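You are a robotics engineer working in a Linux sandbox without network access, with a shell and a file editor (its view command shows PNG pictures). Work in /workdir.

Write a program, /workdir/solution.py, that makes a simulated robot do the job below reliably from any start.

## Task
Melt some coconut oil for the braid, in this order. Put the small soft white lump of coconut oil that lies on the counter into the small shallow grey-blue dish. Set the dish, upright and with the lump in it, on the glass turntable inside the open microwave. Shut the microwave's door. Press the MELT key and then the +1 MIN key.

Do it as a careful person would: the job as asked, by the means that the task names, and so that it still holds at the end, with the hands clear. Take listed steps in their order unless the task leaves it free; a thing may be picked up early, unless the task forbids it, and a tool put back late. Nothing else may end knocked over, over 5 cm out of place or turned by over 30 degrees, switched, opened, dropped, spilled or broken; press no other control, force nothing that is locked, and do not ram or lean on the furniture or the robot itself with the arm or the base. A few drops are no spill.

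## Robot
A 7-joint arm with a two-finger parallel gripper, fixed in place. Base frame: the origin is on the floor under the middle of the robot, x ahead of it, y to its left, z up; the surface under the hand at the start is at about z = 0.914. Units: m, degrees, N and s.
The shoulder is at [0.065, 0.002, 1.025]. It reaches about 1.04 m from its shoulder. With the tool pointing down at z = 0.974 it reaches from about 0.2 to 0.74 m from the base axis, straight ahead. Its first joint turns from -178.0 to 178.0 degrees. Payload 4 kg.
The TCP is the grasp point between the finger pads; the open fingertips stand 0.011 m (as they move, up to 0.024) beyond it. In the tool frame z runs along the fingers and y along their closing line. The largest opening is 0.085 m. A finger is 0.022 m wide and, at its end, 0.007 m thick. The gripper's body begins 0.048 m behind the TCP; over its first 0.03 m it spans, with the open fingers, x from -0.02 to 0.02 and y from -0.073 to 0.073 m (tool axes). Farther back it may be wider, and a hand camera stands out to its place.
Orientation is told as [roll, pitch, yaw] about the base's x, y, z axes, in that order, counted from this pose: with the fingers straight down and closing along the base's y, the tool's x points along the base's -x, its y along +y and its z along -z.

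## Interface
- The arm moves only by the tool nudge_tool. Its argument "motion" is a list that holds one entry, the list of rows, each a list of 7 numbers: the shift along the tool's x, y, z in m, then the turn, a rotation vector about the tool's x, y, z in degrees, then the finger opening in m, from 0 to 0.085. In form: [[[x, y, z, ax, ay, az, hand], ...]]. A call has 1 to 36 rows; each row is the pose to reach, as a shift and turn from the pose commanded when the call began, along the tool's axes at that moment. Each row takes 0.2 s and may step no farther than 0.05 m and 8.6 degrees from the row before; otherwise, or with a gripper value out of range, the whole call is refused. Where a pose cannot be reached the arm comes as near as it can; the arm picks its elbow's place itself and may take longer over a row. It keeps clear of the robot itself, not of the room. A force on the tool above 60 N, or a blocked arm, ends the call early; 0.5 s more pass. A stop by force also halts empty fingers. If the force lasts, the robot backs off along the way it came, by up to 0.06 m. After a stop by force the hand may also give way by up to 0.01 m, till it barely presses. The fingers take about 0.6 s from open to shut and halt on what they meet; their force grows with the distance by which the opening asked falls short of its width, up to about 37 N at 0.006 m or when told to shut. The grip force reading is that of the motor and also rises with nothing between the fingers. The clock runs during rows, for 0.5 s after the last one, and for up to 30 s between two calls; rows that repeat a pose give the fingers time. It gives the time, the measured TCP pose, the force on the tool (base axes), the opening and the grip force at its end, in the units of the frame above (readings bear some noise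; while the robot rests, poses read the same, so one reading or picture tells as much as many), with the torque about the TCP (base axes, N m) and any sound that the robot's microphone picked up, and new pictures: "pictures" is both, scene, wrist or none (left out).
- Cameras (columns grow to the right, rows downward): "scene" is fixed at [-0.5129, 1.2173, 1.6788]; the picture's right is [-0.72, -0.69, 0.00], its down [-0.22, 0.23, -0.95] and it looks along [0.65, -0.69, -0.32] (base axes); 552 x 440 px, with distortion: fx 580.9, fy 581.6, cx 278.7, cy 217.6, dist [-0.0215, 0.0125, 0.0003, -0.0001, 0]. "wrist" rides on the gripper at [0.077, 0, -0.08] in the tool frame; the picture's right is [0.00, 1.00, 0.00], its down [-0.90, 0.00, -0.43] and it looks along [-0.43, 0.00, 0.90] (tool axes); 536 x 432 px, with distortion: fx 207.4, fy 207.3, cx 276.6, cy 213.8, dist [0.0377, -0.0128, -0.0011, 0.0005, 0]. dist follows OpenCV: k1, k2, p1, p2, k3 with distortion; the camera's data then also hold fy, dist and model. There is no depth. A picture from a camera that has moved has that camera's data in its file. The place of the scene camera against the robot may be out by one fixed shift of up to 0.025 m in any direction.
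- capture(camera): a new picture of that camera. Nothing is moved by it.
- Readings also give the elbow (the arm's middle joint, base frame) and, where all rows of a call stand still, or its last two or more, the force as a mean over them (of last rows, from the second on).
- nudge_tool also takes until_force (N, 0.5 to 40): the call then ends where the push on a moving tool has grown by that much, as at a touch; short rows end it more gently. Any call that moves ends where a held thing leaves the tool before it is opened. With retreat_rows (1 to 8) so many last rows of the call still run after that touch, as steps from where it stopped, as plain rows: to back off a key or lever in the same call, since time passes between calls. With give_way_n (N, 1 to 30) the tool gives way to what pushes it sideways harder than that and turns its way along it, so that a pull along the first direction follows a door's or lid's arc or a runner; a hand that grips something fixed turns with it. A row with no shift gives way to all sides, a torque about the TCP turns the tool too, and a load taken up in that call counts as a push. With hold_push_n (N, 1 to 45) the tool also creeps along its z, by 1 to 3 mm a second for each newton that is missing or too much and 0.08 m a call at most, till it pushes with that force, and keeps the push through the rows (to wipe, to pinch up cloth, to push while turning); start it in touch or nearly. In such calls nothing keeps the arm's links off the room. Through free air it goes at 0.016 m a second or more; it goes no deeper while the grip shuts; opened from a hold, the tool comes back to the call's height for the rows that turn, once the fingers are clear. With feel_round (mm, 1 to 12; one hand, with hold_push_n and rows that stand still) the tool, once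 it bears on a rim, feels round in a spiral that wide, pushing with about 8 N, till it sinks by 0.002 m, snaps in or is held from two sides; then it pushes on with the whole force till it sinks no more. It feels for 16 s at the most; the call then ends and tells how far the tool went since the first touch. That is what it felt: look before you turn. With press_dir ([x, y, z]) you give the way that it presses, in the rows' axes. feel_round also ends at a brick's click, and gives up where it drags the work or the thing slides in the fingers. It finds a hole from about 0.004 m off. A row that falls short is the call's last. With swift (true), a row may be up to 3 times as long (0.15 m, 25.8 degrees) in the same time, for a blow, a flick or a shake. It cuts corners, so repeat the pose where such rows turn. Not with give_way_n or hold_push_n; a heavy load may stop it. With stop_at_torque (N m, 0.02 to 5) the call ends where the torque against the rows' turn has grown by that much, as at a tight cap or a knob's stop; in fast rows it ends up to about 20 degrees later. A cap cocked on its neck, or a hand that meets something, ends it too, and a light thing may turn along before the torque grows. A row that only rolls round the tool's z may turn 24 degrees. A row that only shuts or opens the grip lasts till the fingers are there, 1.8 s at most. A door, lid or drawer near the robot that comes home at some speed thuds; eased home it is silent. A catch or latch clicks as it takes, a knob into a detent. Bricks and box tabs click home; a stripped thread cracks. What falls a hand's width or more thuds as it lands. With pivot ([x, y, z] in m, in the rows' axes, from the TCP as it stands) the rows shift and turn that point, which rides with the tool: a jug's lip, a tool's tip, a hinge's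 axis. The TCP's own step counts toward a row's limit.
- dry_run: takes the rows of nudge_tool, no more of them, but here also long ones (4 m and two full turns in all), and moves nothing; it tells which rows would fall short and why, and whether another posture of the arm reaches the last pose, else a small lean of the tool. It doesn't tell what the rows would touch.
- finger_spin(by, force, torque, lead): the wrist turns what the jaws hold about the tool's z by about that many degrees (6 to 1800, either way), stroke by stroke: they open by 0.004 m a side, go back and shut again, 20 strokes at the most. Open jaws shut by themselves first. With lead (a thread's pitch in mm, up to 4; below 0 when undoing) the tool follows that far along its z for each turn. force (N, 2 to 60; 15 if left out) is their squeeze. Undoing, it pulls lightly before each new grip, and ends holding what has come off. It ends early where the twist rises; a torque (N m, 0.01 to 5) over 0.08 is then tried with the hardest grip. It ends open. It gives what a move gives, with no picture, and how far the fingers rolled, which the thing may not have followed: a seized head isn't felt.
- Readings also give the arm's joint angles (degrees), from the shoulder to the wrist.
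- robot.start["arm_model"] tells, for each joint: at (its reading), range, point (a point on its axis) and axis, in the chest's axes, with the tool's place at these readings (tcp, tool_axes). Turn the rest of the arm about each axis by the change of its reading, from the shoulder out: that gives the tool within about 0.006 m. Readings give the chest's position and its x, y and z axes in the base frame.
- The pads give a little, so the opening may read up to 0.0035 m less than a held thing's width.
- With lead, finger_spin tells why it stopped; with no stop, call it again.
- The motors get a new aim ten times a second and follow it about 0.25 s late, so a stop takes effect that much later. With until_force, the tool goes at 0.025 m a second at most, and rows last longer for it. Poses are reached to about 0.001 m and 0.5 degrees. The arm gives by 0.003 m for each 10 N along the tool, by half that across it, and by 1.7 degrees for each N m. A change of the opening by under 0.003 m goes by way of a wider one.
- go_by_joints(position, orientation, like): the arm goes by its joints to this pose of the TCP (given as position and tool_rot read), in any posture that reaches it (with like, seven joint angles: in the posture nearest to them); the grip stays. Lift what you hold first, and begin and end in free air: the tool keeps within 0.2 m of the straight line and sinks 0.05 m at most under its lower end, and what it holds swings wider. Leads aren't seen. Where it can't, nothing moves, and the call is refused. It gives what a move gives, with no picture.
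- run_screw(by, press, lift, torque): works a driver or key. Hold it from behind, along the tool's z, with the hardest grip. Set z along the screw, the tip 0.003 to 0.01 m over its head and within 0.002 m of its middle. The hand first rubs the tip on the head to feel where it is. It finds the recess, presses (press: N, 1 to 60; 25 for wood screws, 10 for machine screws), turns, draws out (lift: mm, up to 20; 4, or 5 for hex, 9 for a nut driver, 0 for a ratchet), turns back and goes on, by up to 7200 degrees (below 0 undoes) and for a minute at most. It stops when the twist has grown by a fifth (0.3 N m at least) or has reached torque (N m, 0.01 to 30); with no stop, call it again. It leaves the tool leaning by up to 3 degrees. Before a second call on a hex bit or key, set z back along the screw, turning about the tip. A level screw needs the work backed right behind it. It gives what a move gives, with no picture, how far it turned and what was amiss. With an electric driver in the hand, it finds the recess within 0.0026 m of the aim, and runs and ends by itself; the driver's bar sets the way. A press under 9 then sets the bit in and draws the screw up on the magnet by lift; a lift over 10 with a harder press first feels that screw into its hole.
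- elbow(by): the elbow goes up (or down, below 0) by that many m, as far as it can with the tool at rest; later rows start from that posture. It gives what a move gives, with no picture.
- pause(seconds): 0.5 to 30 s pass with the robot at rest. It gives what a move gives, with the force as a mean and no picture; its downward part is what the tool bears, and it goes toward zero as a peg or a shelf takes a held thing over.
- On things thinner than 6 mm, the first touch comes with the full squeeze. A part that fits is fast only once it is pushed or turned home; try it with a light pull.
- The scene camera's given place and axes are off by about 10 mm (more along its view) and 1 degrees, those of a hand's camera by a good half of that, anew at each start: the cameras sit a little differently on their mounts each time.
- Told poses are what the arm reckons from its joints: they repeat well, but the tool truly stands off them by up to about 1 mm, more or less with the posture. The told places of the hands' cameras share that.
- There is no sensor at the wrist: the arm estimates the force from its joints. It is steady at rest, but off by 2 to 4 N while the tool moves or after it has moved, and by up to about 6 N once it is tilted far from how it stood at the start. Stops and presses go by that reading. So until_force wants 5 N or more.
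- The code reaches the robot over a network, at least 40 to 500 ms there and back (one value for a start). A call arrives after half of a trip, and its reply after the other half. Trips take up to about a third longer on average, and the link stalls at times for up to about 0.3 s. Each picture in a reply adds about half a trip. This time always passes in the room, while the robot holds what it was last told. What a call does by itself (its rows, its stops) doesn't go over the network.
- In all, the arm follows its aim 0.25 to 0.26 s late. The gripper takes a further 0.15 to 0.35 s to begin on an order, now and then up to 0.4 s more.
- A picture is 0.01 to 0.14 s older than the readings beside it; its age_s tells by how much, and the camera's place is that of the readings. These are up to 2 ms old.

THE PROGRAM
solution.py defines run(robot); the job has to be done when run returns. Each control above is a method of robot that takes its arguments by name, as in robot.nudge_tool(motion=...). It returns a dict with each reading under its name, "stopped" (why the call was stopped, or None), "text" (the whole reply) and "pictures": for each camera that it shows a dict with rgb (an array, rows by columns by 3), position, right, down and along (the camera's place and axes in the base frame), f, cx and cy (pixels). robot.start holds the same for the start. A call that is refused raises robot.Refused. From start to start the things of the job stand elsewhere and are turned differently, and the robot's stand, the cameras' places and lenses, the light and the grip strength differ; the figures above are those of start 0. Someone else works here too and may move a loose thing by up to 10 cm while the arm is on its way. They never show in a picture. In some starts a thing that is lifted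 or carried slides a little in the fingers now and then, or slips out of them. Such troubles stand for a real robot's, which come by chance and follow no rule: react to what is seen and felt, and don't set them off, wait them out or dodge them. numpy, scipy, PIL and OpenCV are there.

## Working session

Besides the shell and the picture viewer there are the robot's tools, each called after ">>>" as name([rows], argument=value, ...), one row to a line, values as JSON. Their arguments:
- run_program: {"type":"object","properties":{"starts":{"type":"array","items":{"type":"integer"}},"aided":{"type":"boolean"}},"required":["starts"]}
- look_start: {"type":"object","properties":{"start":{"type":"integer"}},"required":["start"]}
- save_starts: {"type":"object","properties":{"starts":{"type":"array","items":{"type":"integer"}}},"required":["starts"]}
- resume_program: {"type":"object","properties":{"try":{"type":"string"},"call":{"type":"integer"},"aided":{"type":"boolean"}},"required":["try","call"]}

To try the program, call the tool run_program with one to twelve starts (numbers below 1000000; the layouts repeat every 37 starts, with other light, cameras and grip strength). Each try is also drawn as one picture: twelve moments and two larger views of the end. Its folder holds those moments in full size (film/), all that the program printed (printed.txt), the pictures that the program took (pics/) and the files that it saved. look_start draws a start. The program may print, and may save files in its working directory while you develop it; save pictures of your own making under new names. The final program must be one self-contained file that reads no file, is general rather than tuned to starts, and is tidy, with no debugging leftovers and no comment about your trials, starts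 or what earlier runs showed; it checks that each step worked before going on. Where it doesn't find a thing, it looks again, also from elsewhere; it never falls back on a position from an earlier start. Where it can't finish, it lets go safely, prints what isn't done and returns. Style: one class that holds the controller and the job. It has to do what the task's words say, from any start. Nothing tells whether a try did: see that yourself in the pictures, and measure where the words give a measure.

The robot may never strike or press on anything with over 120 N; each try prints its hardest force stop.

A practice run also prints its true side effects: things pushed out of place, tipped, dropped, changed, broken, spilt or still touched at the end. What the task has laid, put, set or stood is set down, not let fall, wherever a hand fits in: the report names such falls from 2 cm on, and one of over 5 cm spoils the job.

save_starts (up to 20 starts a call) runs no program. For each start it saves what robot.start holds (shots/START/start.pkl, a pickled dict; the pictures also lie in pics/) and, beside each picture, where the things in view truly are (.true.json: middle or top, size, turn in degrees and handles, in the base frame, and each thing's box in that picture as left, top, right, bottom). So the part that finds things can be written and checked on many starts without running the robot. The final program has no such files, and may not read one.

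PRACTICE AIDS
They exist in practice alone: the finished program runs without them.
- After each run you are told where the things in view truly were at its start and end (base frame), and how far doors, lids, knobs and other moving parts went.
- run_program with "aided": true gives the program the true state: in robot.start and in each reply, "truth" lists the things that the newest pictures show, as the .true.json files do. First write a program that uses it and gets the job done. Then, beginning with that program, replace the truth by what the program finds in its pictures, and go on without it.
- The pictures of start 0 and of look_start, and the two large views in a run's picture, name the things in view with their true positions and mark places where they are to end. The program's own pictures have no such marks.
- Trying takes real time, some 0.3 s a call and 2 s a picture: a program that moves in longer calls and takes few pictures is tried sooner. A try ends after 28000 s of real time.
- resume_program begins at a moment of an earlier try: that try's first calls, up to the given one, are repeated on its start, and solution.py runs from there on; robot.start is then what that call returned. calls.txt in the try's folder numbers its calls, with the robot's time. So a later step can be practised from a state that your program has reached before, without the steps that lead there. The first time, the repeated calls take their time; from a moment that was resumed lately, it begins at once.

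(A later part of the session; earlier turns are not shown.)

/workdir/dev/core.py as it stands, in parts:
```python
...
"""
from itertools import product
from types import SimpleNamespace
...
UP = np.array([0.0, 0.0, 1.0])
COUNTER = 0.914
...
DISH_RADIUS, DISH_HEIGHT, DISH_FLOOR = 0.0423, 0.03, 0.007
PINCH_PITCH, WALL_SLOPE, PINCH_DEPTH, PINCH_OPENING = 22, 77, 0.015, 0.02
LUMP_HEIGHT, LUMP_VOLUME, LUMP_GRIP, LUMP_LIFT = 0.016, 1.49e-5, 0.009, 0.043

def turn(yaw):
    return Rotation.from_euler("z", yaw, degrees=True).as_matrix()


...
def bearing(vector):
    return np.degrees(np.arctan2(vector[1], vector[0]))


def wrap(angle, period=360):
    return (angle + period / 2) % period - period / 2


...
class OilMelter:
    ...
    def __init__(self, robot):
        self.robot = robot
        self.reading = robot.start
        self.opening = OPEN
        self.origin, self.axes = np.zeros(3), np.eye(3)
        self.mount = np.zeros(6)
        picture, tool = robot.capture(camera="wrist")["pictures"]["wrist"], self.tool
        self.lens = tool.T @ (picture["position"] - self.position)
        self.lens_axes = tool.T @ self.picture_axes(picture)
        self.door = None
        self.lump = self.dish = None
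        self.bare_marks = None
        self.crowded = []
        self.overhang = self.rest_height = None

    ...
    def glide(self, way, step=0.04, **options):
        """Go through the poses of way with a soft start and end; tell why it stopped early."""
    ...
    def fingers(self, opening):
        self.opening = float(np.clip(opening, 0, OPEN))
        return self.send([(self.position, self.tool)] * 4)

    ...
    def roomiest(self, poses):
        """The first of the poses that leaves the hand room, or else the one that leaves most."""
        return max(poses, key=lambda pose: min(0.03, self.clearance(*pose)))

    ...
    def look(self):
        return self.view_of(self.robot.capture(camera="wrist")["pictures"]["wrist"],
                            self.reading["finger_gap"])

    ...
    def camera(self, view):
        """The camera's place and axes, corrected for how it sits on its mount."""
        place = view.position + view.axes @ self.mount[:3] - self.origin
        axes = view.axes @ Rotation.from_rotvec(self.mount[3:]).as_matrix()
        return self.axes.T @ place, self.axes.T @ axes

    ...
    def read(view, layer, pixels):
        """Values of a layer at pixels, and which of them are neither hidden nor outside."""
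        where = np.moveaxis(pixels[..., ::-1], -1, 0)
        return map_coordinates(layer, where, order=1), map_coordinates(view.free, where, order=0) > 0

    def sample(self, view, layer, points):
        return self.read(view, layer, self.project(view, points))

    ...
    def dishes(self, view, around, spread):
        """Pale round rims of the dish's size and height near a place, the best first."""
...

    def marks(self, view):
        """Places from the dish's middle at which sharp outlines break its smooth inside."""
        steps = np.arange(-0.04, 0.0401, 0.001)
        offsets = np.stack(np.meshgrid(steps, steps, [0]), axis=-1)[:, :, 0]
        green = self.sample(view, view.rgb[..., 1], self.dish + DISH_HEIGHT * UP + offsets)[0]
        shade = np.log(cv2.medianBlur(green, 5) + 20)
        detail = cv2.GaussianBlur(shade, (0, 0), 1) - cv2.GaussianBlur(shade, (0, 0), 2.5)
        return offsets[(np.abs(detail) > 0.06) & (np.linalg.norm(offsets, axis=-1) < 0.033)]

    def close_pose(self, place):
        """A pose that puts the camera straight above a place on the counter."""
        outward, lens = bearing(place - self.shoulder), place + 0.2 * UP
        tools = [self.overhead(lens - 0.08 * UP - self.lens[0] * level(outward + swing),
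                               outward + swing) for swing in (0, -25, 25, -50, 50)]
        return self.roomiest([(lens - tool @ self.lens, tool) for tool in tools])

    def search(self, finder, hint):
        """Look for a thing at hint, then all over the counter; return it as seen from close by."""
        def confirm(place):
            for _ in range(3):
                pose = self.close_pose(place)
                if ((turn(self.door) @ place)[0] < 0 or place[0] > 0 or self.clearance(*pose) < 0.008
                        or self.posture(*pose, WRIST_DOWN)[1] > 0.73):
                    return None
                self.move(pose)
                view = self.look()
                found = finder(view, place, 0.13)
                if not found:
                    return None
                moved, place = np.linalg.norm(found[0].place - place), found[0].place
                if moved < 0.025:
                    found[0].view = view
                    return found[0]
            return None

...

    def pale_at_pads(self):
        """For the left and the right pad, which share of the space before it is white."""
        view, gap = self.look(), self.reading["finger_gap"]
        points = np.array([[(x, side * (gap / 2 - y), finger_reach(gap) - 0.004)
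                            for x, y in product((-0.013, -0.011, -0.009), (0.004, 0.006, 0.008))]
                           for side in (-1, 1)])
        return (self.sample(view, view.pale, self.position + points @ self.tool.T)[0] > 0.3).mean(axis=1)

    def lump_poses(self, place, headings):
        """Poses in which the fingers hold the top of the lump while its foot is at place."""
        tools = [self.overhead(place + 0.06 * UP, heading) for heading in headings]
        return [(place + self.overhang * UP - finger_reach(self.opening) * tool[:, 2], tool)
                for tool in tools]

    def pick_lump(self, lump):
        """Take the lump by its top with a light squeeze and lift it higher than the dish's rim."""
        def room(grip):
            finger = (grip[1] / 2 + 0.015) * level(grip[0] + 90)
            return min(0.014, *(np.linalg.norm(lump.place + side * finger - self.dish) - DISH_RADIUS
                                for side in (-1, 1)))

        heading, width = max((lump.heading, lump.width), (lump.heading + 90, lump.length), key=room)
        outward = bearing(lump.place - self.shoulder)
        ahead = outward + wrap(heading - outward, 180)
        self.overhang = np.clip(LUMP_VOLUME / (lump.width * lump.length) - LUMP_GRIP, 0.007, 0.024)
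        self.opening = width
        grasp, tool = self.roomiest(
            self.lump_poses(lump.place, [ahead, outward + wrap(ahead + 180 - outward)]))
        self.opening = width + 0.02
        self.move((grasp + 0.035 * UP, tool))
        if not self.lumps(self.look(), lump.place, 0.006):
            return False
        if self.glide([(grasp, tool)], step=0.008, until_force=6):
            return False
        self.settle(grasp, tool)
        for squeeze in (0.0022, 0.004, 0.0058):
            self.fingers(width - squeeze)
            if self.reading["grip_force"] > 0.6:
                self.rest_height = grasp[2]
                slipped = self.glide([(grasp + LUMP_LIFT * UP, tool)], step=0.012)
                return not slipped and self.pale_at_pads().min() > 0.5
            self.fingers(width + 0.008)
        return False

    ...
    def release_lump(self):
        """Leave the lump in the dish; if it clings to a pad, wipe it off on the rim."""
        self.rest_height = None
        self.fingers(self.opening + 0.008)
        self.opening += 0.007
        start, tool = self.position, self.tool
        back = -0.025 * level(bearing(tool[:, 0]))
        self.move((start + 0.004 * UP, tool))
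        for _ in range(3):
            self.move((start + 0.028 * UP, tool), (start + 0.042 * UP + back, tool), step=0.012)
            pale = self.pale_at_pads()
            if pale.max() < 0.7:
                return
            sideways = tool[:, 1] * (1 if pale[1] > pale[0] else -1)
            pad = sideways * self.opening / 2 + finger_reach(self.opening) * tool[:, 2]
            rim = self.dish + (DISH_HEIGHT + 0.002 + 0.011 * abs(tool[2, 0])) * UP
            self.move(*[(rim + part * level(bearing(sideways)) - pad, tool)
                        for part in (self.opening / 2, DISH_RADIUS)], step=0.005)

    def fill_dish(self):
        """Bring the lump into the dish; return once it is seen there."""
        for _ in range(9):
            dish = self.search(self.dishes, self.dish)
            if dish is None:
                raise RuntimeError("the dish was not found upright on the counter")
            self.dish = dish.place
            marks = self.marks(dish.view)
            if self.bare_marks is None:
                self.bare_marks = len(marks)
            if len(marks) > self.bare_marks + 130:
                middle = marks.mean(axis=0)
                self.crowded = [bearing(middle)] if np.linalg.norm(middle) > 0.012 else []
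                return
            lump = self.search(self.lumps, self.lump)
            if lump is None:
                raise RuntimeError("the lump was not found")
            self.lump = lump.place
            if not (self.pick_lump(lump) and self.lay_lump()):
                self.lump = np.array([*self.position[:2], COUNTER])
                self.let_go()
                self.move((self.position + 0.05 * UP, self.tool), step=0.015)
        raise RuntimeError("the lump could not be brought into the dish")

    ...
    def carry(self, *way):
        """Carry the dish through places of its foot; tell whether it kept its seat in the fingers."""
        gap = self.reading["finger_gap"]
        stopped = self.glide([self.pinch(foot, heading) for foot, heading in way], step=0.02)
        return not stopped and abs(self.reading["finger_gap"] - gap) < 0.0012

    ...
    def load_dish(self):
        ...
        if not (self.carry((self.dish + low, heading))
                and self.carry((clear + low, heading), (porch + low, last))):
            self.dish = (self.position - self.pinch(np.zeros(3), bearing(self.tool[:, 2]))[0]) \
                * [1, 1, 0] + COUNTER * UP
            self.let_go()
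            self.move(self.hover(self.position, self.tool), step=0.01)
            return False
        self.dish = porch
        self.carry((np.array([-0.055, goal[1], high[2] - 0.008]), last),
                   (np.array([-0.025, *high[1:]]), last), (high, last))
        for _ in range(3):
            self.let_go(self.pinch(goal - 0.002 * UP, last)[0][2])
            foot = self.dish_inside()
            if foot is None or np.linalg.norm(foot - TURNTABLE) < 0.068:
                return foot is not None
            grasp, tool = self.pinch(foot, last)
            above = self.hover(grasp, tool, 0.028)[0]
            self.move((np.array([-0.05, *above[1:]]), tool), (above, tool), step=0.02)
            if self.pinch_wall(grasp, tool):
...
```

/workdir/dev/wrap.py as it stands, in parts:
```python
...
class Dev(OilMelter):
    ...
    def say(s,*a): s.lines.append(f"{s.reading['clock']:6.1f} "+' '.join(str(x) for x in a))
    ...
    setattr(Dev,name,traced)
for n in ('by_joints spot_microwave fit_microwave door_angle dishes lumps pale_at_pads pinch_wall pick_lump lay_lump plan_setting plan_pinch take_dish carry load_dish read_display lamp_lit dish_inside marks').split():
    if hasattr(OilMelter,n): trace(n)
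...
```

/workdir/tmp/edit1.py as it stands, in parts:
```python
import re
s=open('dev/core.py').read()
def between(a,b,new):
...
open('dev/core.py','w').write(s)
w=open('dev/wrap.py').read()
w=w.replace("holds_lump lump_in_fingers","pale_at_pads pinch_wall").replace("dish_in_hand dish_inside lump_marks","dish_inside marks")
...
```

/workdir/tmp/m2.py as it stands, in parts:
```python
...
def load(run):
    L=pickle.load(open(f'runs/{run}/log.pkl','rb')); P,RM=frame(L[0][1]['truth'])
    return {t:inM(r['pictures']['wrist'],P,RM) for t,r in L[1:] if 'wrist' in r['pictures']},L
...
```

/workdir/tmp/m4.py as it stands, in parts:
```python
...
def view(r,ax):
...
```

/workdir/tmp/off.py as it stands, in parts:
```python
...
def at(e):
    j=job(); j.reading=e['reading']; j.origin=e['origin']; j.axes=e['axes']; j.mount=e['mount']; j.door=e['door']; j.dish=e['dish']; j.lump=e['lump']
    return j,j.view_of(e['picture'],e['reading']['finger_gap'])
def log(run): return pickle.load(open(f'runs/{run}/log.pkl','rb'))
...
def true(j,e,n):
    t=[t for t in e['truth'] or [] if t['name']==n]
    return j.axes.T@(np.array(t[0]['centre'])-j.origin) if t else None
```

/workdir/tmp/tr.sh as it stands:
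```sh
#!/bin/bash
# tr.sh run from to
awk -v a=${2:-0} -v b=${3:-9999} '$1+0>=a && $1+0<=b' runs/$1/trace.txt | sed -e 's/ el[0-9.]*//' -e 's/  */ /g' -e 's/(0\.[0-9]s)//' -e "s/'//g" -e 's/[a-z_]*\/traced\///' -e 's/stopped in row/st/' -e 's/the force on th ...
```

View /workdir/tmp/a.png

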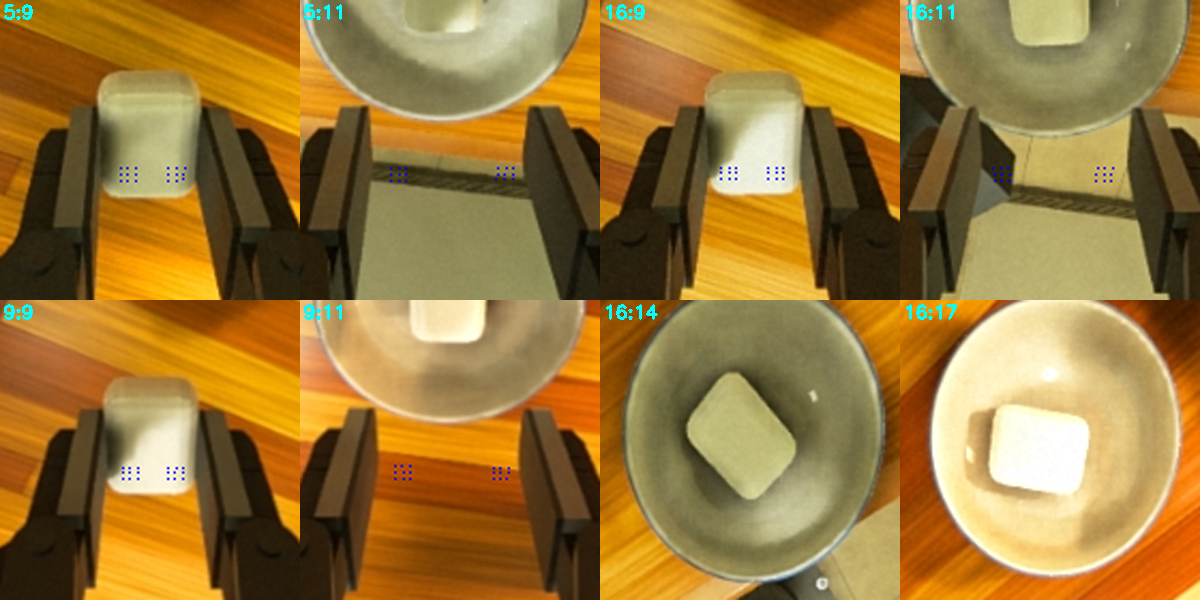

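```bash
cd /workdir && cat > tmp/e2.py <<'EOF'
from off import *
import glob
runs=[r[5:] for r in sorted(glob.glob('runs/009*')+glob.glob('runs/013*')+glob.glob('runs/019*')) if r!='runs/009_start2']
R={}
def mk(j,v,layer,off0,thr):
    st=np.arange(-.04,.0401,.001); off=np.stack(np.meshgrid(st,st,[0]),-1)[:,:,0]
    g=j.sample(v,layer,j.dish+DISH_HEIGHT*UP+off)[0]
    g=np.log(cv2.medianBlur(g,5)+off0)
    dog=np.abs(cv2.GaussianBlur(g,(0,0),1)-cv2.GaussianBlur(g,(0,0),2.5))
    return int(((dog>thr)&(np.linalg.norm(off,axis=-1)<.032)).sum())
for r in runs:
    L=log(r)
    for i,e in enumerate(L):
        low='release_lump' in e['who']
        if not (e['who'].endswith(('close_look','confirm')) or low): continue
        j,v=at(e); d=true(j,e,'melting dish'); l=true(j,e,'coconut oil lump')
        if d is None or (not low and np.linalg.norm(j.camera(v)[0][:2]-d[:2])>.03): continue
        full=l is not None and np.linalg.norm(l-d)<.04
        j.dish=j.dishes(v,d*[1,1,0]+COUNTER*UP,.02)[0].place
        for name,layer,o,t in (('g20/.06',v.rgb[...,1],20,.06),('b20/.06',v.white,20,.06),('b40/.05',v.white,40,.05),('b60/.04',v.white,60,.04),('b60/.05',v.white,60,.05),('g20/.05',v.rgb[...,1],20,.05)):
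            R.setdefault(name,{}).setdefault(('low' if low else 'top',bool(full)),[]).append(mk(j,v,layer,o,t))
for n,d in R.items():
    print(n,{k:(sorted(v)[:4] if k[1] else sorted(v)[-4:]) for k,v in d.items()})
EOF
python3 tmp/e2.py; tmp/tr.sh 019_start12 80 96 170 | cut -c1-170; tmp/tr.sh 019_start16 105 123 170
```

```text
g20/.06 {('top', False): [19, 55, 61, 75], ('top', True): [171, 301, 327, 430], ('low', True): [70, 193, 220, 223]}
b20/.06 {('top', False): [101, 111, 140, 151], ('top', True): [302, 361, 448, 482], ('low', True): [135, 269, 279, 280]}
b40/.05 {('top', False): [115, 120, 145, 154], ('top', True): [309, 367, 439, 469], ('low', True): [171, 285, 288, 288]}
b60/.04 {('top', False): [135, 151, 165, 176], ('top', True): [374, 437, 462, 494], ('low', True): [252, 358, 363, 371]}
b60/.05 {('top', False): [83, 93, 121, 133], ('top', True): [238, 255, 377, 394], ('low', True): [112, 189, 191, 202]}
g20/.05 {('top', False): [67, 98, 109, 125], ('top', True): [241, 381, 455, 528], ('low', True): [117, 277, 283, 305]}
 80.9 take_dish 18 [-0.4845 -0.4389 0.9987] e2.3 J [68, 33, 2, 114, -132, -88, 12] F [-0.3, 3.6, 0.0] g 0.0197 0.0 
 80.9 LOOK 13 take_dish dish [-0.4081 -0.4154 0.929 ] 0 lump [-0.4236 -0.4154 0.93 ]
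 80.9 dishes -> [{place: ([-0.4101, -0.4139, 0.914 ]), radius: 0.0431, share: 0.5556}] 
 83.3 take_dish 7 [-0.4374 -0.4487 0.9777] e0.2 J [64, 34, 5, 120, -127, -80, 10] F [0.9, 2.8, 0.4] g 0.0197 0.0 
 83.3 LOOK 14 take_dish dish [-0.4081 -0.4154 0.929 ] 0 lump [-0.4236 -0.4154 0.93 ]
 86.2 pinch_wall 10 [-0.4279 -0.4517 0.9485] e0.6 J [63, 38, 5, 122, -125, -76, 6] F [-0.3, 1.3, 1.1] g 0.0197 0.1 
 88.1 fingers 4 [-0.428 -0.4516 0.9487] e0.2 J [63, 38, 5, 122, -125, -76, 6] F [0.9, 2.1, 2.4] g 0.0067 24.0 
 88.1 pinch_wall -> True 
 88.1 take_dish -> -15 
 89.7 carry 5 [-0.4262 -0.4514 0.9628] e1.2 J [63, 36, 6, 122, -126, -78, 8] F [-2.2, 0.6, 0.6] g 0.0027 20.1 
 89.7 carry -> False 
 91.2 let_go 8 [-0.4265 -0.4517 0.9585] e10.2 J [63, 36, 5, 122, -125, -77, 8] F [0.0, 3.1, 2.2] g 0.0027 19.4 st 4: FORCE
 93.0 fingers 4 [-0.4265 -0.4517 0.9586] e0.1 J [63, 36, 5, 122, -125, -77, 8] F [0.4, 3.3, 3.6] g 0.02 0.0 
 95.7 load_dish 10 [-0.4426 -0.4473 1.0059] e0.1 J [64, 30, 4, 118, -128, -84, 14] F [-1.6, 2.5, 0.5] g 0.02 0.0 
 95.7 load_dish -> False 
 106.5 pinch_wall 10 [-0.3835 -0.5168 0.9487] e0.5 J [78, 38, 17, 124, -142, -76, 8] F [-1.6, 1.8, 0.0] g 0.0203 0.0 
 108.4 fingers 4 [-0.3837 -0.5166 0.949 ] e0.4 J [78, 38, 17, 124, -142, -76, 8] F [-1.6, 1.9, 2.4] g 0.0065 32.1 
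 108.4 pinch_wall -> True 
 108.4 take_dish -> -25 
 110.0 carry 5 [-0.3837 -0.5172 0.9629] e0.5 J [78, 36, 17, 123, -142, -78, 9] F [2.0, 1.2, 0.7] g 0.0065 31.2 
 110.0 carry -> True 
 115.9 carry 26 [-0.0691 -0.2197 0.9617] e1.7 J [43, 47, 29, 97, -91, -37, 26] F [1.6, -0.4, 0.6] g 0.0051 29.9 
 115.9 carry -> False 
 117.7 let_go 8 [-0.0691 -0.2201 0.9529] e4.6 J [43, 48, 29, 98, -90, -36, 24] F [-0.1, 1.3, 2.6] g 0.0051 29.7 st 6: FORCE
 119.6 fingers 4 [-0.0691 -0.2201 0.9528] e0.1 J [43, 48, 29, 98, -90, -36, 24] F [0.3, 1.9, 2.4] g 0.0199 0.1 
 122.2 load_dish 10 [-0.0856 -0.2227 1.0005] e0.5 J [44, 42, 28, 98, -96, -39, 33] F [0.5, 3.8, 1.5] g 0.0199 0.1 
 122.2 load_dish -> False 
```

```bash
cd /workdir && cat > tmp/e9.py <<'EOF'
from off import *
import glob,time
runs=[r[5:] for r in sorted(glob.glob('runs/009*')+glob.glob('runs/013*')+glob.glob('runs/019*')) if r!='runs/009_start2']
def tmpl(self,view):
    steps=np.arange(-0.045,0.0451,0.001)
    grid=np.stack(np.meshgrid(steps,steps,[0],indexing='ij'),axis=-1)[:,:,0]
    radius=np.linalg.norm(grid,axis=-1); shade=np.log(view.white+20); found=[]
    for angle in range(0,180,10):
        offsets=grid@turn(angle).T
        patch=self.sample(view,shade,self.dish+(DISH_FLOOR+LUMP_HEIGHT)*UP+offsets)[0]
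        rises=[]
        for axis in (0,1):
            slope=np.gradient(patch,axis=axis)
            slope=(slope-cv2.blur(slope,(9,9)))*(radius<0.037)
            rises.append(cv2.blur(slope,(13,1) if axis==0 else (1,13)))
        for halves in ((17,13),(17,8),(13,8)):
            sides=[np.roll(cv2.dilate(sign*rises[axis],np.ones((4,4))),sign*halves[axis],axis) for axis in (0,1) for sign in (1,-1)]
            score=np.sort(sides,axis=0)[1]*(radius<0.026)
            found.append((score.max(),tuple(offsets.reshape(-1,3)[score.argmax()])))
    return max(found)
R={}
for r in runs:
    L=log(r)
    for i,e in enumerate(L):
        low='release_lump' in e['who']
        if not (e['who'].endswith(('close_look','confirm')) or low): continue
        j,v=at(e); d=true(j,e,'melting dish'); l=true(j,e,'coconut oil lump')
        if d is None or (not low and np.linalg.norm(j.camera(v)[0][:2]-d[:2])>.03): continue
        full=l is not None and np.linalg.norm(l-d)<.04
        j.dish=j.dishes(v,d*[1,1,0]+COUNTER*UP,.02)[0].place
        t=time.time(); s,p=tmpl(j,v); t=time.time()-t
        R.setdefault(('low' if low else 'top',bool(full)),[]).append((round(float(s),3),r[9:],round(1000*np.linalg.norm((np.array(p)-(l-d))[:2])) if full else 0))
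for k,v in R.items(): print(k,len(v),sorted(v)[:5] if k[1] else sorted(v)[-5:],'maxerr',sorted(x[2] for x in v)[-4:])
print(t)
EOF
python3 tmp/e9.py
```

```text
('top', False) 26 [(0.02, '27', 0), (0.02, '3', 0), (0.02, '8', 0), (0.023, '4', 0), (0.024, '0', 0)] maxerr [0, 0, 0, 0]
('top', True) 27 [(0.126, '13', 9), (0.15, '16', 2), (0.19, '11', 8), (0.196, '0', 3), (0.209, '2', 4)] maxerr [8, 8, 8, 9]
('low', True) 16 [(0.078, '5', 3), (0.082, '5', 5), (0.084, '5', 5), (0.098, '8', 5), (0.102, '32', 10)] maxerr [10, 10, 10, 11]
0.04545331001281738
```

```bash
cd /workdir && cat > tmp/ed.py <<'EOF'
class Ed:
    def __init__(e,path='dev/core.py'): e.path=path; e.s=open(path).read()
    def between(e,a,b,new):
        i=e.s.index(a); j=e.s.index(b,i) if b else len(e.s); e.s=e.s[:i]+new+e.s[j:]
    def rep(e,a,b):
        assert e.s.count(a)==1,(e.s.count(a),a); e.s=e.s.replace(a,b)
    def save(e): open(e.path,'w').write(e.s)
EOF
cat > tmp/edit2.py <<'EOF'
from ed import Ed
e=Ed()
e.between("    def marks(","    def close_pose",'''    def lump_in_dish(self, view):
        """Where, from the dish's middle, three sides of a bright block show in it; or None."""
        steps = np.arange(-0.045, 0.0451, 0.001)
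        grid = np.stack(np.meshgrid(steps, steps, [0], indexing="ij"), axis=-1)[:, :, 0]
        radius, shade = np.linalg.norm(grid, axis=-1), np.log(view.white + 20)
        best, place = 0.05, None
        for angle in range(0, 180, 10):
            offsets = grid @ turn(angle).T
            patch = self.sample(view, shade, self.dish + (DISH_FLOOR + LUMP_HEIGHT) * UP + offsets)[0]
            rises = [cv2.blur((slope - cv2.blur(slope, (9, 9))) * (radius < 0.037), along)
                     for slope, along in zip(np.gradient(patch), ((13, 1), (1, 13)))]
            for halves in combinations(LUMP_HALVES, 2):
                sides = [np.roll(cv2.dilate(sign * rises[axis], np.ones((4, 4))),
                                 sign * halves[axis], axis) for axis in (0, 1) for sign in (1, -1)]
                score = np.sort(sides, axis=0)[1] * (radius < 0.026)
                if score.max() > best:
                    best, place = score.max(), offsets.reshape(-1, 3)[score.argmax()]
        return place

''')
e.rep("for halves in combinations(LUMP_HALVES, 2):","for halves in combinations(np.rint(LUMP_SIZE / 0.002).astype(int), 2):")
e.rep("from itertools import product","from itertools import combinations, product")
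e.rep("LUMP_HEIGHT, LUMP_VOLUME, LUMP_GRIP, LUMP_LIFT = 0.016, 1.49e-5, 0.009, 0.043",
      "LUMP_SIZE = np.array([0.0348, 0.0265, 0.016])\nLUMP_HEIGHT, LUMP_GRIP, LUMP_LIFT = LUMP_SIZE[2], 0.009, 0.043")
e.rep("np.clip(LUMP_VOLUME / (lump.width * lump.length) - LUMP_GRIP, 0.007, 0.024)","max(LUMP_HEIGHT, LUMP_SIZE.prod() / (lump.width * lump.length)) - LUMP_GRIP")
e.rep("        self.bare_marks = None\n","")
e.between("            marks = self.marks(dish.view)","            lump = self.search(self.lumps",'''            inside = self.lump_in_dish(dish.view)
            if inside is not None:
                self.crowded = [bearing(inside)] if np.linalg.norm(inside) > 0.012 else []
                return
''')
e.rep("def pale_at_pads(self):","def pale_at_pads(self, view):")
e.rep('''        view, gap = self.look(), self.reading["finger_gap"]
''','''        gap = self.reading["finger_gap"]
''')
e.rep("self.pale_at_pads().min()","self.pale_at_pads(self.look()).min()")
e.rep('''            pale = self.pale_at_pads()
            if pale.max() < 0.7:
''','''            view = self.look()
            pale = self.pale_at_pads(view)
            if pale.max() < 0.7 or self.lump_in_dish(view) is not None:
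''')
e.rep('''        self.carry((np.array([-0.055, goal[1], high[2] - 0.008]), last),
                   (np.array([-0.025, *high[1:]]), last), (high, last))
''','''        self.carry(*[(np.array([x, goal[1], high[2] - drop]), last)
                     for x, drop in ((-0.055, 0.025), (-0.02, 0.009), (0.01, 0), (goal[0], 0))])
''')
e.save()
w=open('dev/wrap.py').read().replace("dish_inside marks","dish_inside lump_in_dish"); open('dev/wrap.py','w').write(w)
v=open('tmp/ev.py').read().replace("if n=='marks': out.append('m'+re.search(r'\\((\\d+)',l).group(1))","if n=='lump_in_dish': out.append('E' if 'None' in l else 'F')\n        elif n=='FAULT': out.append('<'+' '.join(t[2:])+'>')"); open('tmp/ev.py','w').write(v)
EOF
PYTHONPATH=tmp python3 tmp/edit2.py && cat > dev/fault.py <<'EOF'

# ---- fault injection (development only)
PLANS = %s
class Faulty(Dev):
    def __init__(s, robot):
        super().__init__(robot); s.plan=None; s.phase=None
    def fault(s,name):
        if s.plan is None:
            d=[t for t in s.robot.start['truth'] if t['name']=='melting dish'][0]['centre']
            s.plan=dict(PLANS.get('%%.2f,%%.2f'%%tuple(d[:2]),{}))
        v=s.plan.get(name)
        if not v: return None
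        s.plan[name]=v[1:]
        if v[0] is not None: s.say('FAULT',name,v[0])
        return v[0]
    def pick_lump(s,lump):
        f=s.fault('lump_moved')
        if f: lump.place=lump.place+[*f,0]; s.lump=lump.place
        return super().pick_lump(lump)
    def lay_lump(s):
        f=s.fault('lump_drop')
        if f:
            p,t=s.roomiest(s.lump_poses(s.dish+[*f,0],(100,))); s.glide([(p+LUMP_LIFT*UP,t)],step=.025)
            s.fingers(s.opening+.016); return False
        f=s.fault('dish_moved_lay')
        if f: s.dish=s.dish+[*f,0]
        return super().lay_lump()
    def take_dish(s,*a):
        f=s.fault('dish_moved')
        if f: s.dish=s.dish+[*f,0]
        return super().take_dish(*a)
    def carry(s,*way):
        if len(way)==4:
            f=s.fault('dish_drop')
            if f is not None:
                xs=[-.07]+[w[0][0] for w in way]; zs=[COUNTER+.015]+[w[0][2] for w in way]
                super().carry(*[w for w in way if w[0][0]<f],(np.array([f,way[0][0][1],np.interp(f,xs,zs)]),way[0][1]))
                s.fingers(.012); s.rest_height=None; s.opening=0.; return False
        return super().carry(*way)
def run(robot):
    d=Faulty(robot)
    try: d.run()
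    except Exception: d.say(traceback.format_exc()); print('EXC',traceback.format_exc()[-400:])
    finally:
        open('trace.txt','w').write('\n'.join(d.lines)+'\n'); pickle.dump(d.log,open('log.pkl','wb'))
EOF
cat > tmp/mkfault.py <<'EOF'
import json,sys
def build(plans):
    P={}
    for s,p in plans.items():
        T=json.load(open(f'shots/{s%37}/pics/000_scene.true.json'))['things']+json.load(open(f'shots/{s%37}/pics/000_wrist.true.json'))['things']
        d=[t for t in T if t['name']=='melting dish'][0]['centre']; P['%.2f,%.2f'%tuple(d[:2])]=p
    open('solution.py','w').write(open('dev/core.py').read()+open('dev/wrap.py').read()+open('dev/fault.py').read()%repr(P))
EOF
PYTHONPATH=tmp python3 - <<'EOF'
from mkfault import build
build({
 38:dict(lump_moved=[(.06,-.07)],dish_moved_lay=[(.05,.08)],dish_moved=[(.09,-.04)],dish_drop=[.055]),
 39:dict(lump_drop=[(-.05,.0)],dish_drop=[.03]),
 40:dict(lump_drop=[(-.036,-.01)],dish_drop=[.0]),
 50:dict(lump_drop=[(-.1,-.02)],dish_moved_lay=[(-.07,-.07)],dish_moved=[(-.09,.04)],dish_drop=[-.02]),
 51:dict(lump_drop=[(.005,-.022)],dish_drop=[.08]),
})
EOF
python3 -c "import solution"
```

```text
(no output)
```

>>> run_program(starts=[38,39,40,50,51], aided=true)

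```text
start 38: the program ran to its end; ended at 254 s after 110 calls; force stops 0; side effects: none; picture: runs/020_start38/film.png
truly, at the start (base frame, m): coconut oil lump middle [0.389, 0.247, 0.922]; melting dish middle [0.46, 0.132, 0.929], turned 135.0 degrees; plate glass top [1.007, -0.16, 0.96], turned -135.0 degrees; microwave door middle [0.87, 0.184, 1.055], turned to 80.0 degrees (shut 0.0, open 100.0); melt key middle [0.707, -0.209, 1.064], slid to -0.0 (shut 0.0, open 0.002); one minute key middle [0.707, -0.209, 1.05], slid to -0.0 (shut 0.0, open 0.002); pizza key middle [0.707, -0.209, 1.092], slid to -0.0 (shut 0.0, open 0.002); veg key middle [0.707, -0.209, 1.078], slid to -0.0 (shut 0.0, open 0.002); potato key middle [0.722, -0.194, 1.092], slid to -0.0 (shut 0.0, open 0.002); plate key middle [0.722, -0.194, 1.078], slid to -0.0 (shut 0.0, open 0.002); soften key middle [0.722, -0.194, 1.064], slid to -0.0 (shut 0.0, open 0.002); thirty second key middle [0.722, -0.194, 1.05], slid to -0.0 (shut 0.0, open 0.002); popcorn key middle [0.737, -0.179, 1.092], slid to -0.0 (shut 0.0, open 0.002); drink key middle [0.737, -0.179, 1.078], slid to -0.0 (shut 0.0, open 0.002); nine key middle [0.707, -0.209, 1.0], slid to -0.0 (shut 0.0, open 0.002); five key middle [0.722, -0.194, 1.016], slid to -0.0 (shut 0.0, open 0.002)
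truly, at the end (base frame, m): coconut oil lump middle [0.986, -0.125, 0.976]; melting dish middle [0.981, -0.134, 0.975], turned 120.0 degrees; microwave door middle [0.892, -0.043, 1.055], turned to -0.0 degrees (shut 0.0, open 100.0); melt key middle [0.707, -0.209, 1.064], slid to -0.0 (shut 0.0, open 0.002); one minute key middle [0.707, -0.209, 1.05], slid to -0.0 (shut 0.0, open 0.002); potato key middle [0.722, -0.194, 1.092], slid to -0.0 (shut 0.0, open 0.002); pizza key middle [0.707, -0.209, 1.092], slid to -0.0 (shut 0.0, open 0.002); plate key middle [0.722, -0.194, 1.078], slid to -0.0 (shut 0.0, open 0.002); veg key middle [0.707, -0.209, 1.078], slid to -0.0 (shut 0.0, open 0.002); soften key middle [0.722, -0.194, 1.064], slid to -0.0 (shut 0.0, open 0.002); popcorn key middle [0.737, -0.179, 1.092], slid to -0.0 (shut 0.0, open 0.002); drink key middle [0.737, -0.179, 1.078], slid to -0.0 (shut 0.0, open 0.002); reheat key middle [0.737, -0.179, 1.064], slid to -0.0 (shut 0.0, open 0.002); thirty second key middle [0.722, -0.194, 1.05], slid to -0.0 (shut 0.0, open 0.002); ten second key middle [0.737, -0.179, 1.05], slid to -0.0 (shut 0.0, open 0.002); two key middle [0.722, -0.194, 1.03], slid to -0.0 (shut 0.0, open 0.002)
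truly, parts that move: microwave door turns from 0 (shut) to 100 (open) degrees: 80 at the start, -0 to 80 on the way, -0 at the end; melt key slides from 0 (shut) to 2 (open) mm: -0 at the start, -0 to 1 on the way, -0 at the end; one minute key slides from 0 (shut) to 2 (open) mm: -0 at the start, -0 to 1.1 on the way, -0 at the end; pizza key slides from 0 (shut) to 2 (open) mm: -0 at the start, -0 to -0 on the way, -0 at the end; veg key slides from 0 (shut) to 2 (open) mm: -0 at the start, -0 to -0 on the way, -0 at the end; potato key slides from 0 (shut) to 2 (open) mm: -0 at the start, -0 to -0 on the way, -0 at the end; plate key slides from 0 (shut) to 2 (open) mm: -0 at the start, -0 to -0 on the way, -0 at the end; soften key slides from 0 (shut) to 2 (open) mm: -0 at the start, -0 to -0 on the way, -0 at the end

start 39: the program ran to its end; ended at 200 s after 84 calls; force stops 0; side effects: none; picture: runs/020_start39/film.png
truly, at the start (base frame, m): coconut oil lump middle [0.1, 0.55, 0.922]; melting dish middle [0.27, 0.632, 0.929], turned -178.0 degrees; plate glass top [0.825, 0.698, 0.96], turned -90.0 degrees; microwave door middle [0.486, 0.845, 1.055], turned to 80.0 degrees (shut 0.0, open 100.0); melt key middle [0.648, 0.453, 1.064], slid to -0.0 (shut 0.0, open 0.002)
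truly, at the end (base frame, m): coconut oil lump middle [0.679, 0.697, 0.97]; melting dish middle [0.687, 0.69, 0.974], turned -162.0 degrees; plate glass top [0.825, 0.698, 0.96], turned -87.0 degrees; microwave door middle [0.486, 0.845, 1.055], turned to 80.0 degrees (shut 0.0, open 100.0); melt key middle [0.648, 0.453, 1.064], slid to -0.0 (shut 0.0, open 0.002); popcorn key middle [0.648, 0.495, 1.092], slid to -0.0 (shut 0.0, open 0.002); drink key middle [0.648, 0.495, 1.078], slid to -0.0 (shut 0.0, open 0.002); ten second key middle [0.648, 0.495, 1.05], slid to -0.0 (shut 0.0, open 0.002); potato key middle [0.648, 0.474, 1.092], slid to -0.0 (shut 0.0, open 0.002); plate key middle [0.648, 0.474, 1.078], slid to -0.0 (shut 0.0, open 0.002); soften key middle [0.648, 0.474, 1.064], slid to -0.0 (shut 0.0, open 0.002); thirty second key middle [0.648, 0.474, 1.05], slid to -0.0 (shut 0.0, open 0.002); pizza key middle [0.648, 0.453, 1.092], slid to -0.0 (shut 0.0, open 0.002); veg key middle [0.648, 0.453, 1.078], slid to -0.0 (shut 0.0, open 0.002); stop key middle [0.648, 0.494, 0.985], slid to -0.0 (shut 0.0, open 0.002); start key middle [0.648, 0.452, 0.985], slid to -0.0 (shut 0.0, open 0.002)
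truly, parts that move: microwave door turns from 0 (shut) to 100 (open) degrees: 80 at the start, 80 to 80 on the way, 80 at the end; melt key slides from 0 (shut) to 2 (open) mm: -0 at the start, -0 to -0 on the way, -0 at the end; one minute key slides from 0 (shut) to 2 (open) mm: -0 at the start, -0 to -0 on the way, -0 at the end; freezer door turns from 0 (shut) to 87 (open) degrees: 0 at the start, 0 to 0 on the way, 0 at the end; pizza key slides from 0 (shut) to 2 (open) mm: -0 at the start, -0 to -0 on the way, -0 at the end; veg key slides from 0 (shut) to 2 (open) mm: -0 at the start, -0 to -0 on the way, -0 at the end; potato key slides from 0 (shut) to 2 (open) mm: -0 at the start, -0 to -0 on the way, -0 at the end; popcorn key slides from 0 (shut) to 2 (open) mm: -0 at the start, -0 to -0 on the way, -0 at the end
Stopped: the arm did not reach its place (out of reach). Not done: set the dish with the lump on the turntable; shut the door; press MELT; press +1 MIN.

start 40: the program ran to its end; ended at 146 s after 75 calls; force stops 0; side effects: melting dish was let fall 4 cm into its place; picture: runs/020_start40/film.png
truly, at the start (base frame, m): coconut oil lump middle [0.318, 0.318, 0.922]; melting dish middle [0.501, 0.072, 0.929], turned -134.0 degrees; plate glass top [0.936, -0.089, 0.96], turned -135.0 degrees; microwave door middle [0.8, 0.254, 1.055], turned to 80.0 degrees (shut 0.0, open 100.0); melt key middle [0.637, -0.138, 1.064], slid to -0.0 (shut 0.0, open 0.002); pizza key middle [0.637, -0.138, 1.092], slid to -0.0 (shut 0.0, open 0.002); veg key middle [0.637, -0.138, 1.078], slid to -0.0 (shut 0.0, open 0.002); plate key middle [0.652, -0.123, 1.078], slid to -0.0 (shut 0.0, open 0.002); soften key middle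 [0.652, -0.123, 1.064], slid to -0.0 (shut 0.0, open 0.002); popcorn key middle [0.667, -0.108, 1.092], slid to -0.0 (shut 0.0, open 0.002); thirty second key middle [0.652, -0.123, 1.05], slid to -0.0 (shut 0.0, open 0.002); drink key middle [0.667, -0.108, 1.078], slid to -0.0 (shut 0.0, open 0.002); reheat key middle [0.667, -0.108, 1.064], slid to -0.0 (shut 0.0, open 0.002); ten second key middle [0.666, -0.108, 1.05], slid to -0.0 (shut 0.0, open 0.002); five key middle [0.651, -0.123, 1.016], slid to -0.0 (shut 0.0, open 0.002); nine key middle [0.636, -0.138, 1.0], slid to -0.0 (shut 0.0, open 0.002)
truly, at the end (base frame, m): coconut oil lump middle [0.785, 0.046, 0.93]; melting dish middle [0.803, 0.03, 0.939], turned -120.0 degrees; plate glass top [0.936, -0.089, 0.96], turned -135.0 degrees; microwave door middle [0.8, 0.254, 1.055], turned to 80.0 degrees (shut 0.0, open 100.0); melt key middle [0.637, -0.138, 1.064], slid to -0.0 (shut 0.0, open 0.002); one minute key middle [0.637, -0.138, 1.05], slid to -0.0 (shut 0.0, open 0.002); popcorn key middle [0.667, -0.108, 1.092], slid to -0.0 (shut 0.0, open 0.002); drink key middle [0.667, -0.108, 1.078], slid to -0.0 (shut 0.0, open 0.002); reheat key middle [0.667, -0.108, 1.064], slid to -0.0 (shut 0.0, open 0.002); ten second key middle [0.666, -0.108, 1.05], slid to -0.0 (shut 0.0, open 0.002); plate key middle [0.652, -0.123, 1.078], slid to -0.0 (shut 0.0, open 0.002); soften key middle [0.652, -0.123, 1.064], slid to -0.0 (shut 0.0, open 0.002); thirty second key middle [0.652, -0.123, 1.05], slid to -0.0 (shut 0.0, open 0.002); stop key middle [0.666, -0.108, 0.985], slid to -0.0 (shut 0.0, open 0.002); veg key middle [0.637, -0.138, 1.078], slid to -0.0 (shut 0.0, open 0.002); microwave middle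 [0.904, -0.113, 1.049], turned -135.0 degrees
truly, parts that move: microwave door turns from 0 (shut) to 100 (open) degrees: 80 at the start, 80 to 80 on the way, 80 at the end; melt key slides from 0 (shut) to 2 (open) mm: -0 at the start, -0 to -0 on the way, -0 at the end; pizza key slides from 0 (shut) to 2 (open) mm: -0 at the start, -0 to -0 on the way, -0 at the end; veg key slides from 0 (shut) to 2 (open) mm: -0 at the start, -0 to -0 on the way, -0 at the end; plate key slides from 0 (shut) to 2 (open) mm: -0 at the start, -0 to -0 on the way, -0 at the end; soften key slides from 0 (shut) to 2 (open) mm: -0 at the start, -0 to -0 on the way, -0 at the end; popcorn key slides from 0 (shut) to 2 (open) mm: -0 at the start, -0 to -0 on the way, -0 at the end; thirty second key slides from 0 (shut) to 2 (open) mm: -0 at the start, -0 to -0 on the way, -0 at the end
Stopped: the arm did not reach its place (out of reach). Not done: set the dish with the lump on the turntable; shut the door; press MELT; press +1 MIN.

start 50: the program ran to its end; ended at 165 s after 84 calls; force stops 0; side effects: melting dish was let fall 4 cm into its place; picture: runs/020_start50/film.png
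truly, at the start (base frame, m): coconut oil lump middle [0.45, -0.1, 0.922]; melting dish middle [0.526, -0.383, 0.929], turned -89.0 degrees; microwave door middle [0.745, -0.486, 1.055], turned to 80.0 degrees (shut 0.0, open 100.0); mug middle [0.68, -0.207, 0.961], turned -30.0 degrees; oil dish middle [0.68, -0.032, 0.937], turned 180.0 degrees; coconut oil lid middle [0.67, 0.108, 0.991], turned -90.0 degrees; oil brush middle [0.77, -0.127, 0.918], turned -177.0 degrees; coconut oil jar middle [0.67, 0.108, 0.954], turned -90.0 degrees; teaspoon middle [0.7, 0.173, 0.921], turned -176.0 degrees; oil bottle cap middle [0.85, 0.078, 1.049], turned -100.0 degrees; coconut oil bottle middle [0.85, 0.078, 0.984], turned -100.0 degrees
truly, at the end (base frame, m): coconut oil lump middle [0.595, -0.627, 0.933]; melting dish middle [0.59, -0.644, 0.937], turned -105.0 degrees; plate glass top [0.598, -0.825, 0.96], turned -180.0 degrees; microwave door middle [0.745, -0.486, 1.055], turned to 80.0 degrees (shut 0.0, open 100.0); microwave middle [0.559, -0.819, 1.049], turned -180.0 degrees; glass turntable middle [0.598, -0.825, 0.959], turned to 0.0 degrees (shut 0.0, open 360.0); door release button middle [0.374, -0.646, 0.956], slid to -0.0 (shut 0.0, open 0.005); start key middle [0.352, -0.648, 0.985], slid to -0.0 (shut 0.0, open 0.002); mug middle [0.68, -0.207, 0.961], turned -30.0 degrees
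truly, parts that move: microwave door turns from 0 (shut) to 100 (open) degrees: 80 at the start, 80 to 80 on the way, 80 at the end; melt key slides from 0 (shut) to 2 (open) mm: -0 at the start, -0 to -0 on the way, -0 at the end; one minute key slides from 0 (shut) to 2 (open) mm: -0 at the start, -0 to -0 on the way, -0 at the end; pizza key slides from 0 (shut) to 2 (open) mm: -0 at the start, -0 to -0 on the way, -0 at the end; potato key slides from 0 (shut) to 2 (open) mm: -0 at the start, -0 to -0 on the way, -0 at the end; popcorn key slides from 0 (shut) to 2 (open) mm: -0 at the start, -0 to -0 on the way, -0 at the end; veg key slides from 0 (shut) to 2 (open) mm: -0 at the start, -0 to -0 on the way, -0 at the end; drink key slides from 0 (shut) to 2 (open) mm: -0 at the start, -0 to -0 on the way, -0 at the end
Stopped: the arm did not reach its place (out of reach). Not done: set the dish with the lump on the turntable; shut the door; press MELT; press +1 MIN.

start 51: the program ran to its end; ended at 141 s after 59 calls; force stops 0; side effects: none; picture: runs/020_start51/film.png
truly, at the start (base frame, m): coconut oil lump middle [0.45, -0.1, 0.922]; melting dish middle [0.436, -0.372, 0.929], turned 179.0 degrees; microwave door middle [0.745, -0.486, 1.055], turned to 80.0 degrees (shut 0.0, open 100.0); mug middle [0.68, -0.125, 0.961], turned -30.0 degrees; oil dish middle [0.68, 0.05, 0.937], turned 180.0 degrees; top kitchen chest drawer middle [0.494, -0.096, 0.784], slid to 0.0 (shut 0.0, open 0.455); oil brush middle [0.77, -0.045, 0.918], turned -177.0 degrees; coconut oil lid middle [0.67, 0.19, 0.991], turned -90.0 degrees; coconut oil jar middle [0.67, 0.19, 0.954], turned -90.0 degrees
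truly, at the end (base frame, m): coconut oil lump middle [0.591, -0.73, 0.976]; melting dish middle [0.597, -0.742, 0.975], turned 103.0 degrees; plate glass top [0.598, -0.825, 0.96], turned 180.0 degrees; microwave door middle [0.745, -0.486, 1.055], turned to 80.0 degrees (shut 0.0, open 100.0); one minute key middle [0.353, -0.648, 1.05], slid to -0.0 (shut 0.0, open 0.002); drink key middle [0.395, -0.648, 1.078], slid to -0.0 (shut 0.0, open 0.002); reheat key middle [0.395, -0.648, 1.064], slid to -0.0 (shut 0.0, open 0.002); ten second key middle [0.395, -0.648, 1.05], slid to -0.0 (shut 0.0, open 0.002); one key middle [0.395, -0.648, 1.03], slid to -0.0 (shut 0.0, open 0.002); four key middle [0.395, -0.648, 1.016], slid to -0.0 (shut 0.0, open 0.002); soften key middle [0.374, -0.648, 1.064], slid to -0.0 (shut 0.0, open 0.002); thirty second key middle [0.374, -0.648, 1.05], slid to -0.0 (shut 0.0, open 0.002); seven key middle [0.394, -0.648, 1.0], slid to -0.0 (shut 0.0, open 0.002); two key middle [0.374, -0.648, 1.03], slid to -0.0 (shut 0.0, open 0.002); stop key middle [0.394, -0.648, 0.985], slid to -0.0 (shut 0.0, open 0.002); five key middle [0.373, -0.648, 1.016], slid to -0.0 (shut 0.0, open 0.002)
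truly, parts that move: microwave door turns from 0 (shut) to 100 (open) degrees: 80 at the start, 80 to 80 on the way, 80 at the end; top kitchen chest drawer slides from 0 (shut) to 455 (open) mm: 0 at the start, 0 to 0 on the way, 0 at the end; melt key slides from 0 (shut) to 2 (open) mm: -0 at the start, -0 to -0 on the way, -0 at the end; one minute key slides from 0 (shut) to 2 (open) mm: -0 at the start, -0 to -0 on the way, -0 at the end; pizza key slides from 0 (shut) to 2 (open) mm: -0 at the start, -0 to -0 on the way, -0 at the end; potato key slides from 0 (shut) to 2 (open) mm: -0 at the start, -0 to -0 on the way, -0 at the end; popcorn key slides from 0 (shut) to 2 (open) mm: -0 at the start, -0 to -0 on the way, -0 at the end; veg key slides from 0 (shut) to 2 (open) mm: -0 at the start, -0 to -0 on the way, -0 at the end
Stopped: the arm did not reach its place (out of reach). Not done: set the dish with the lump on the turntable; shut the door; press MELT; press +1 MIN.
```

```bash
cd /workdir && python3 tmp/ev.py 020; cat runs/020*/printed.txt
```

```text
38 D80.0 E <lump_moved (0.06, -0.07)> no_lumps@50.4 !pick_lump@50.4 E g24.8/1.4 p1,1 <dish_moved_lay (0.05, 0.08)> no_dishes@82.8 p0,0 F <dish_moved (0.09, -0.04)> h-15 no_dishes@119.0 !take_dish@119.0 !load_dish@119.0 F h-5 g7.0/31.9 c7.0 c7.0 <dish_drop 0.055> c7.0 g11.8/0.6 in[0.078-0.1780. g7.0/31.6 c7.0 in[0.128-0.1760. k k k
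39 D80.0 E g25.6/0.5 g24.1/2.1 p1,1 <lump_drop (-0.05, 0.0)> E g33.1/1.3 p1,1 p0,0 F h25 g6.8/32.1 c6.8 c6.8 <dish_drop 0.03> c6.8 g11.9/0.5 g20.2/0.7 inNone(0.2s) !load_dish@179.6 no_dishes@193.6
40 D80.5 E g24.7/1.9 p1,1 <lump_drop (-0.036, -0.01)> E g33.5/1.2 p1,1 p0,0 F h-10 g6.5/28.5 c6.0 c6.0 <dish_drop 0.0> c6.0 inNone(0.1s) !load_dish@128.5 no_dishes@142.7
50 D80.5 E g24.8/2.0 p1,1 <lump_drop (-0.1, -0.02)> E g24.8/1.4 p1,1 <dish_moved_lay (-0.07, -0.07)> p0,0 F <dish_moved (-0.09, 0.04)> h20 h15 g6.4/35.3 c6.4 c6.4 <dish_drop -0.02> c6.4 inNone(0.1s) !load_dish@145.2 no_dishes@159.7
51 D80.5 E g24.8/1.7 p1,1 <lump_drop (0.005, -0.022)> F h85 g7.1/39.6 c7.1 c6.9 <dish_drop 0.08> c6.9 inNone(0.1s) !load_dish@116.4 no_dishes@136.6
Stopped: the arm did not reach its place (out of reach). Not done: set the dish with the lump on the turntable; shut the door; press MELT; press +1 MIN.
Stopped: the arm did not reach its place (out of reach). Not done: set the dish with the lump on the turntable; shut the door; press MELT; press +1 MIN.
Stopped: the arm did not reach its place (out of reach). Not done: set the dish with the lump on the turntable; shut the door; press MELT; press +1 MIN.
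Stopped: the arm did not reach its place (out of reach). Not done: set the dish with the lump on the turntable; shut the door; press MELT; press +1 MIN.
```

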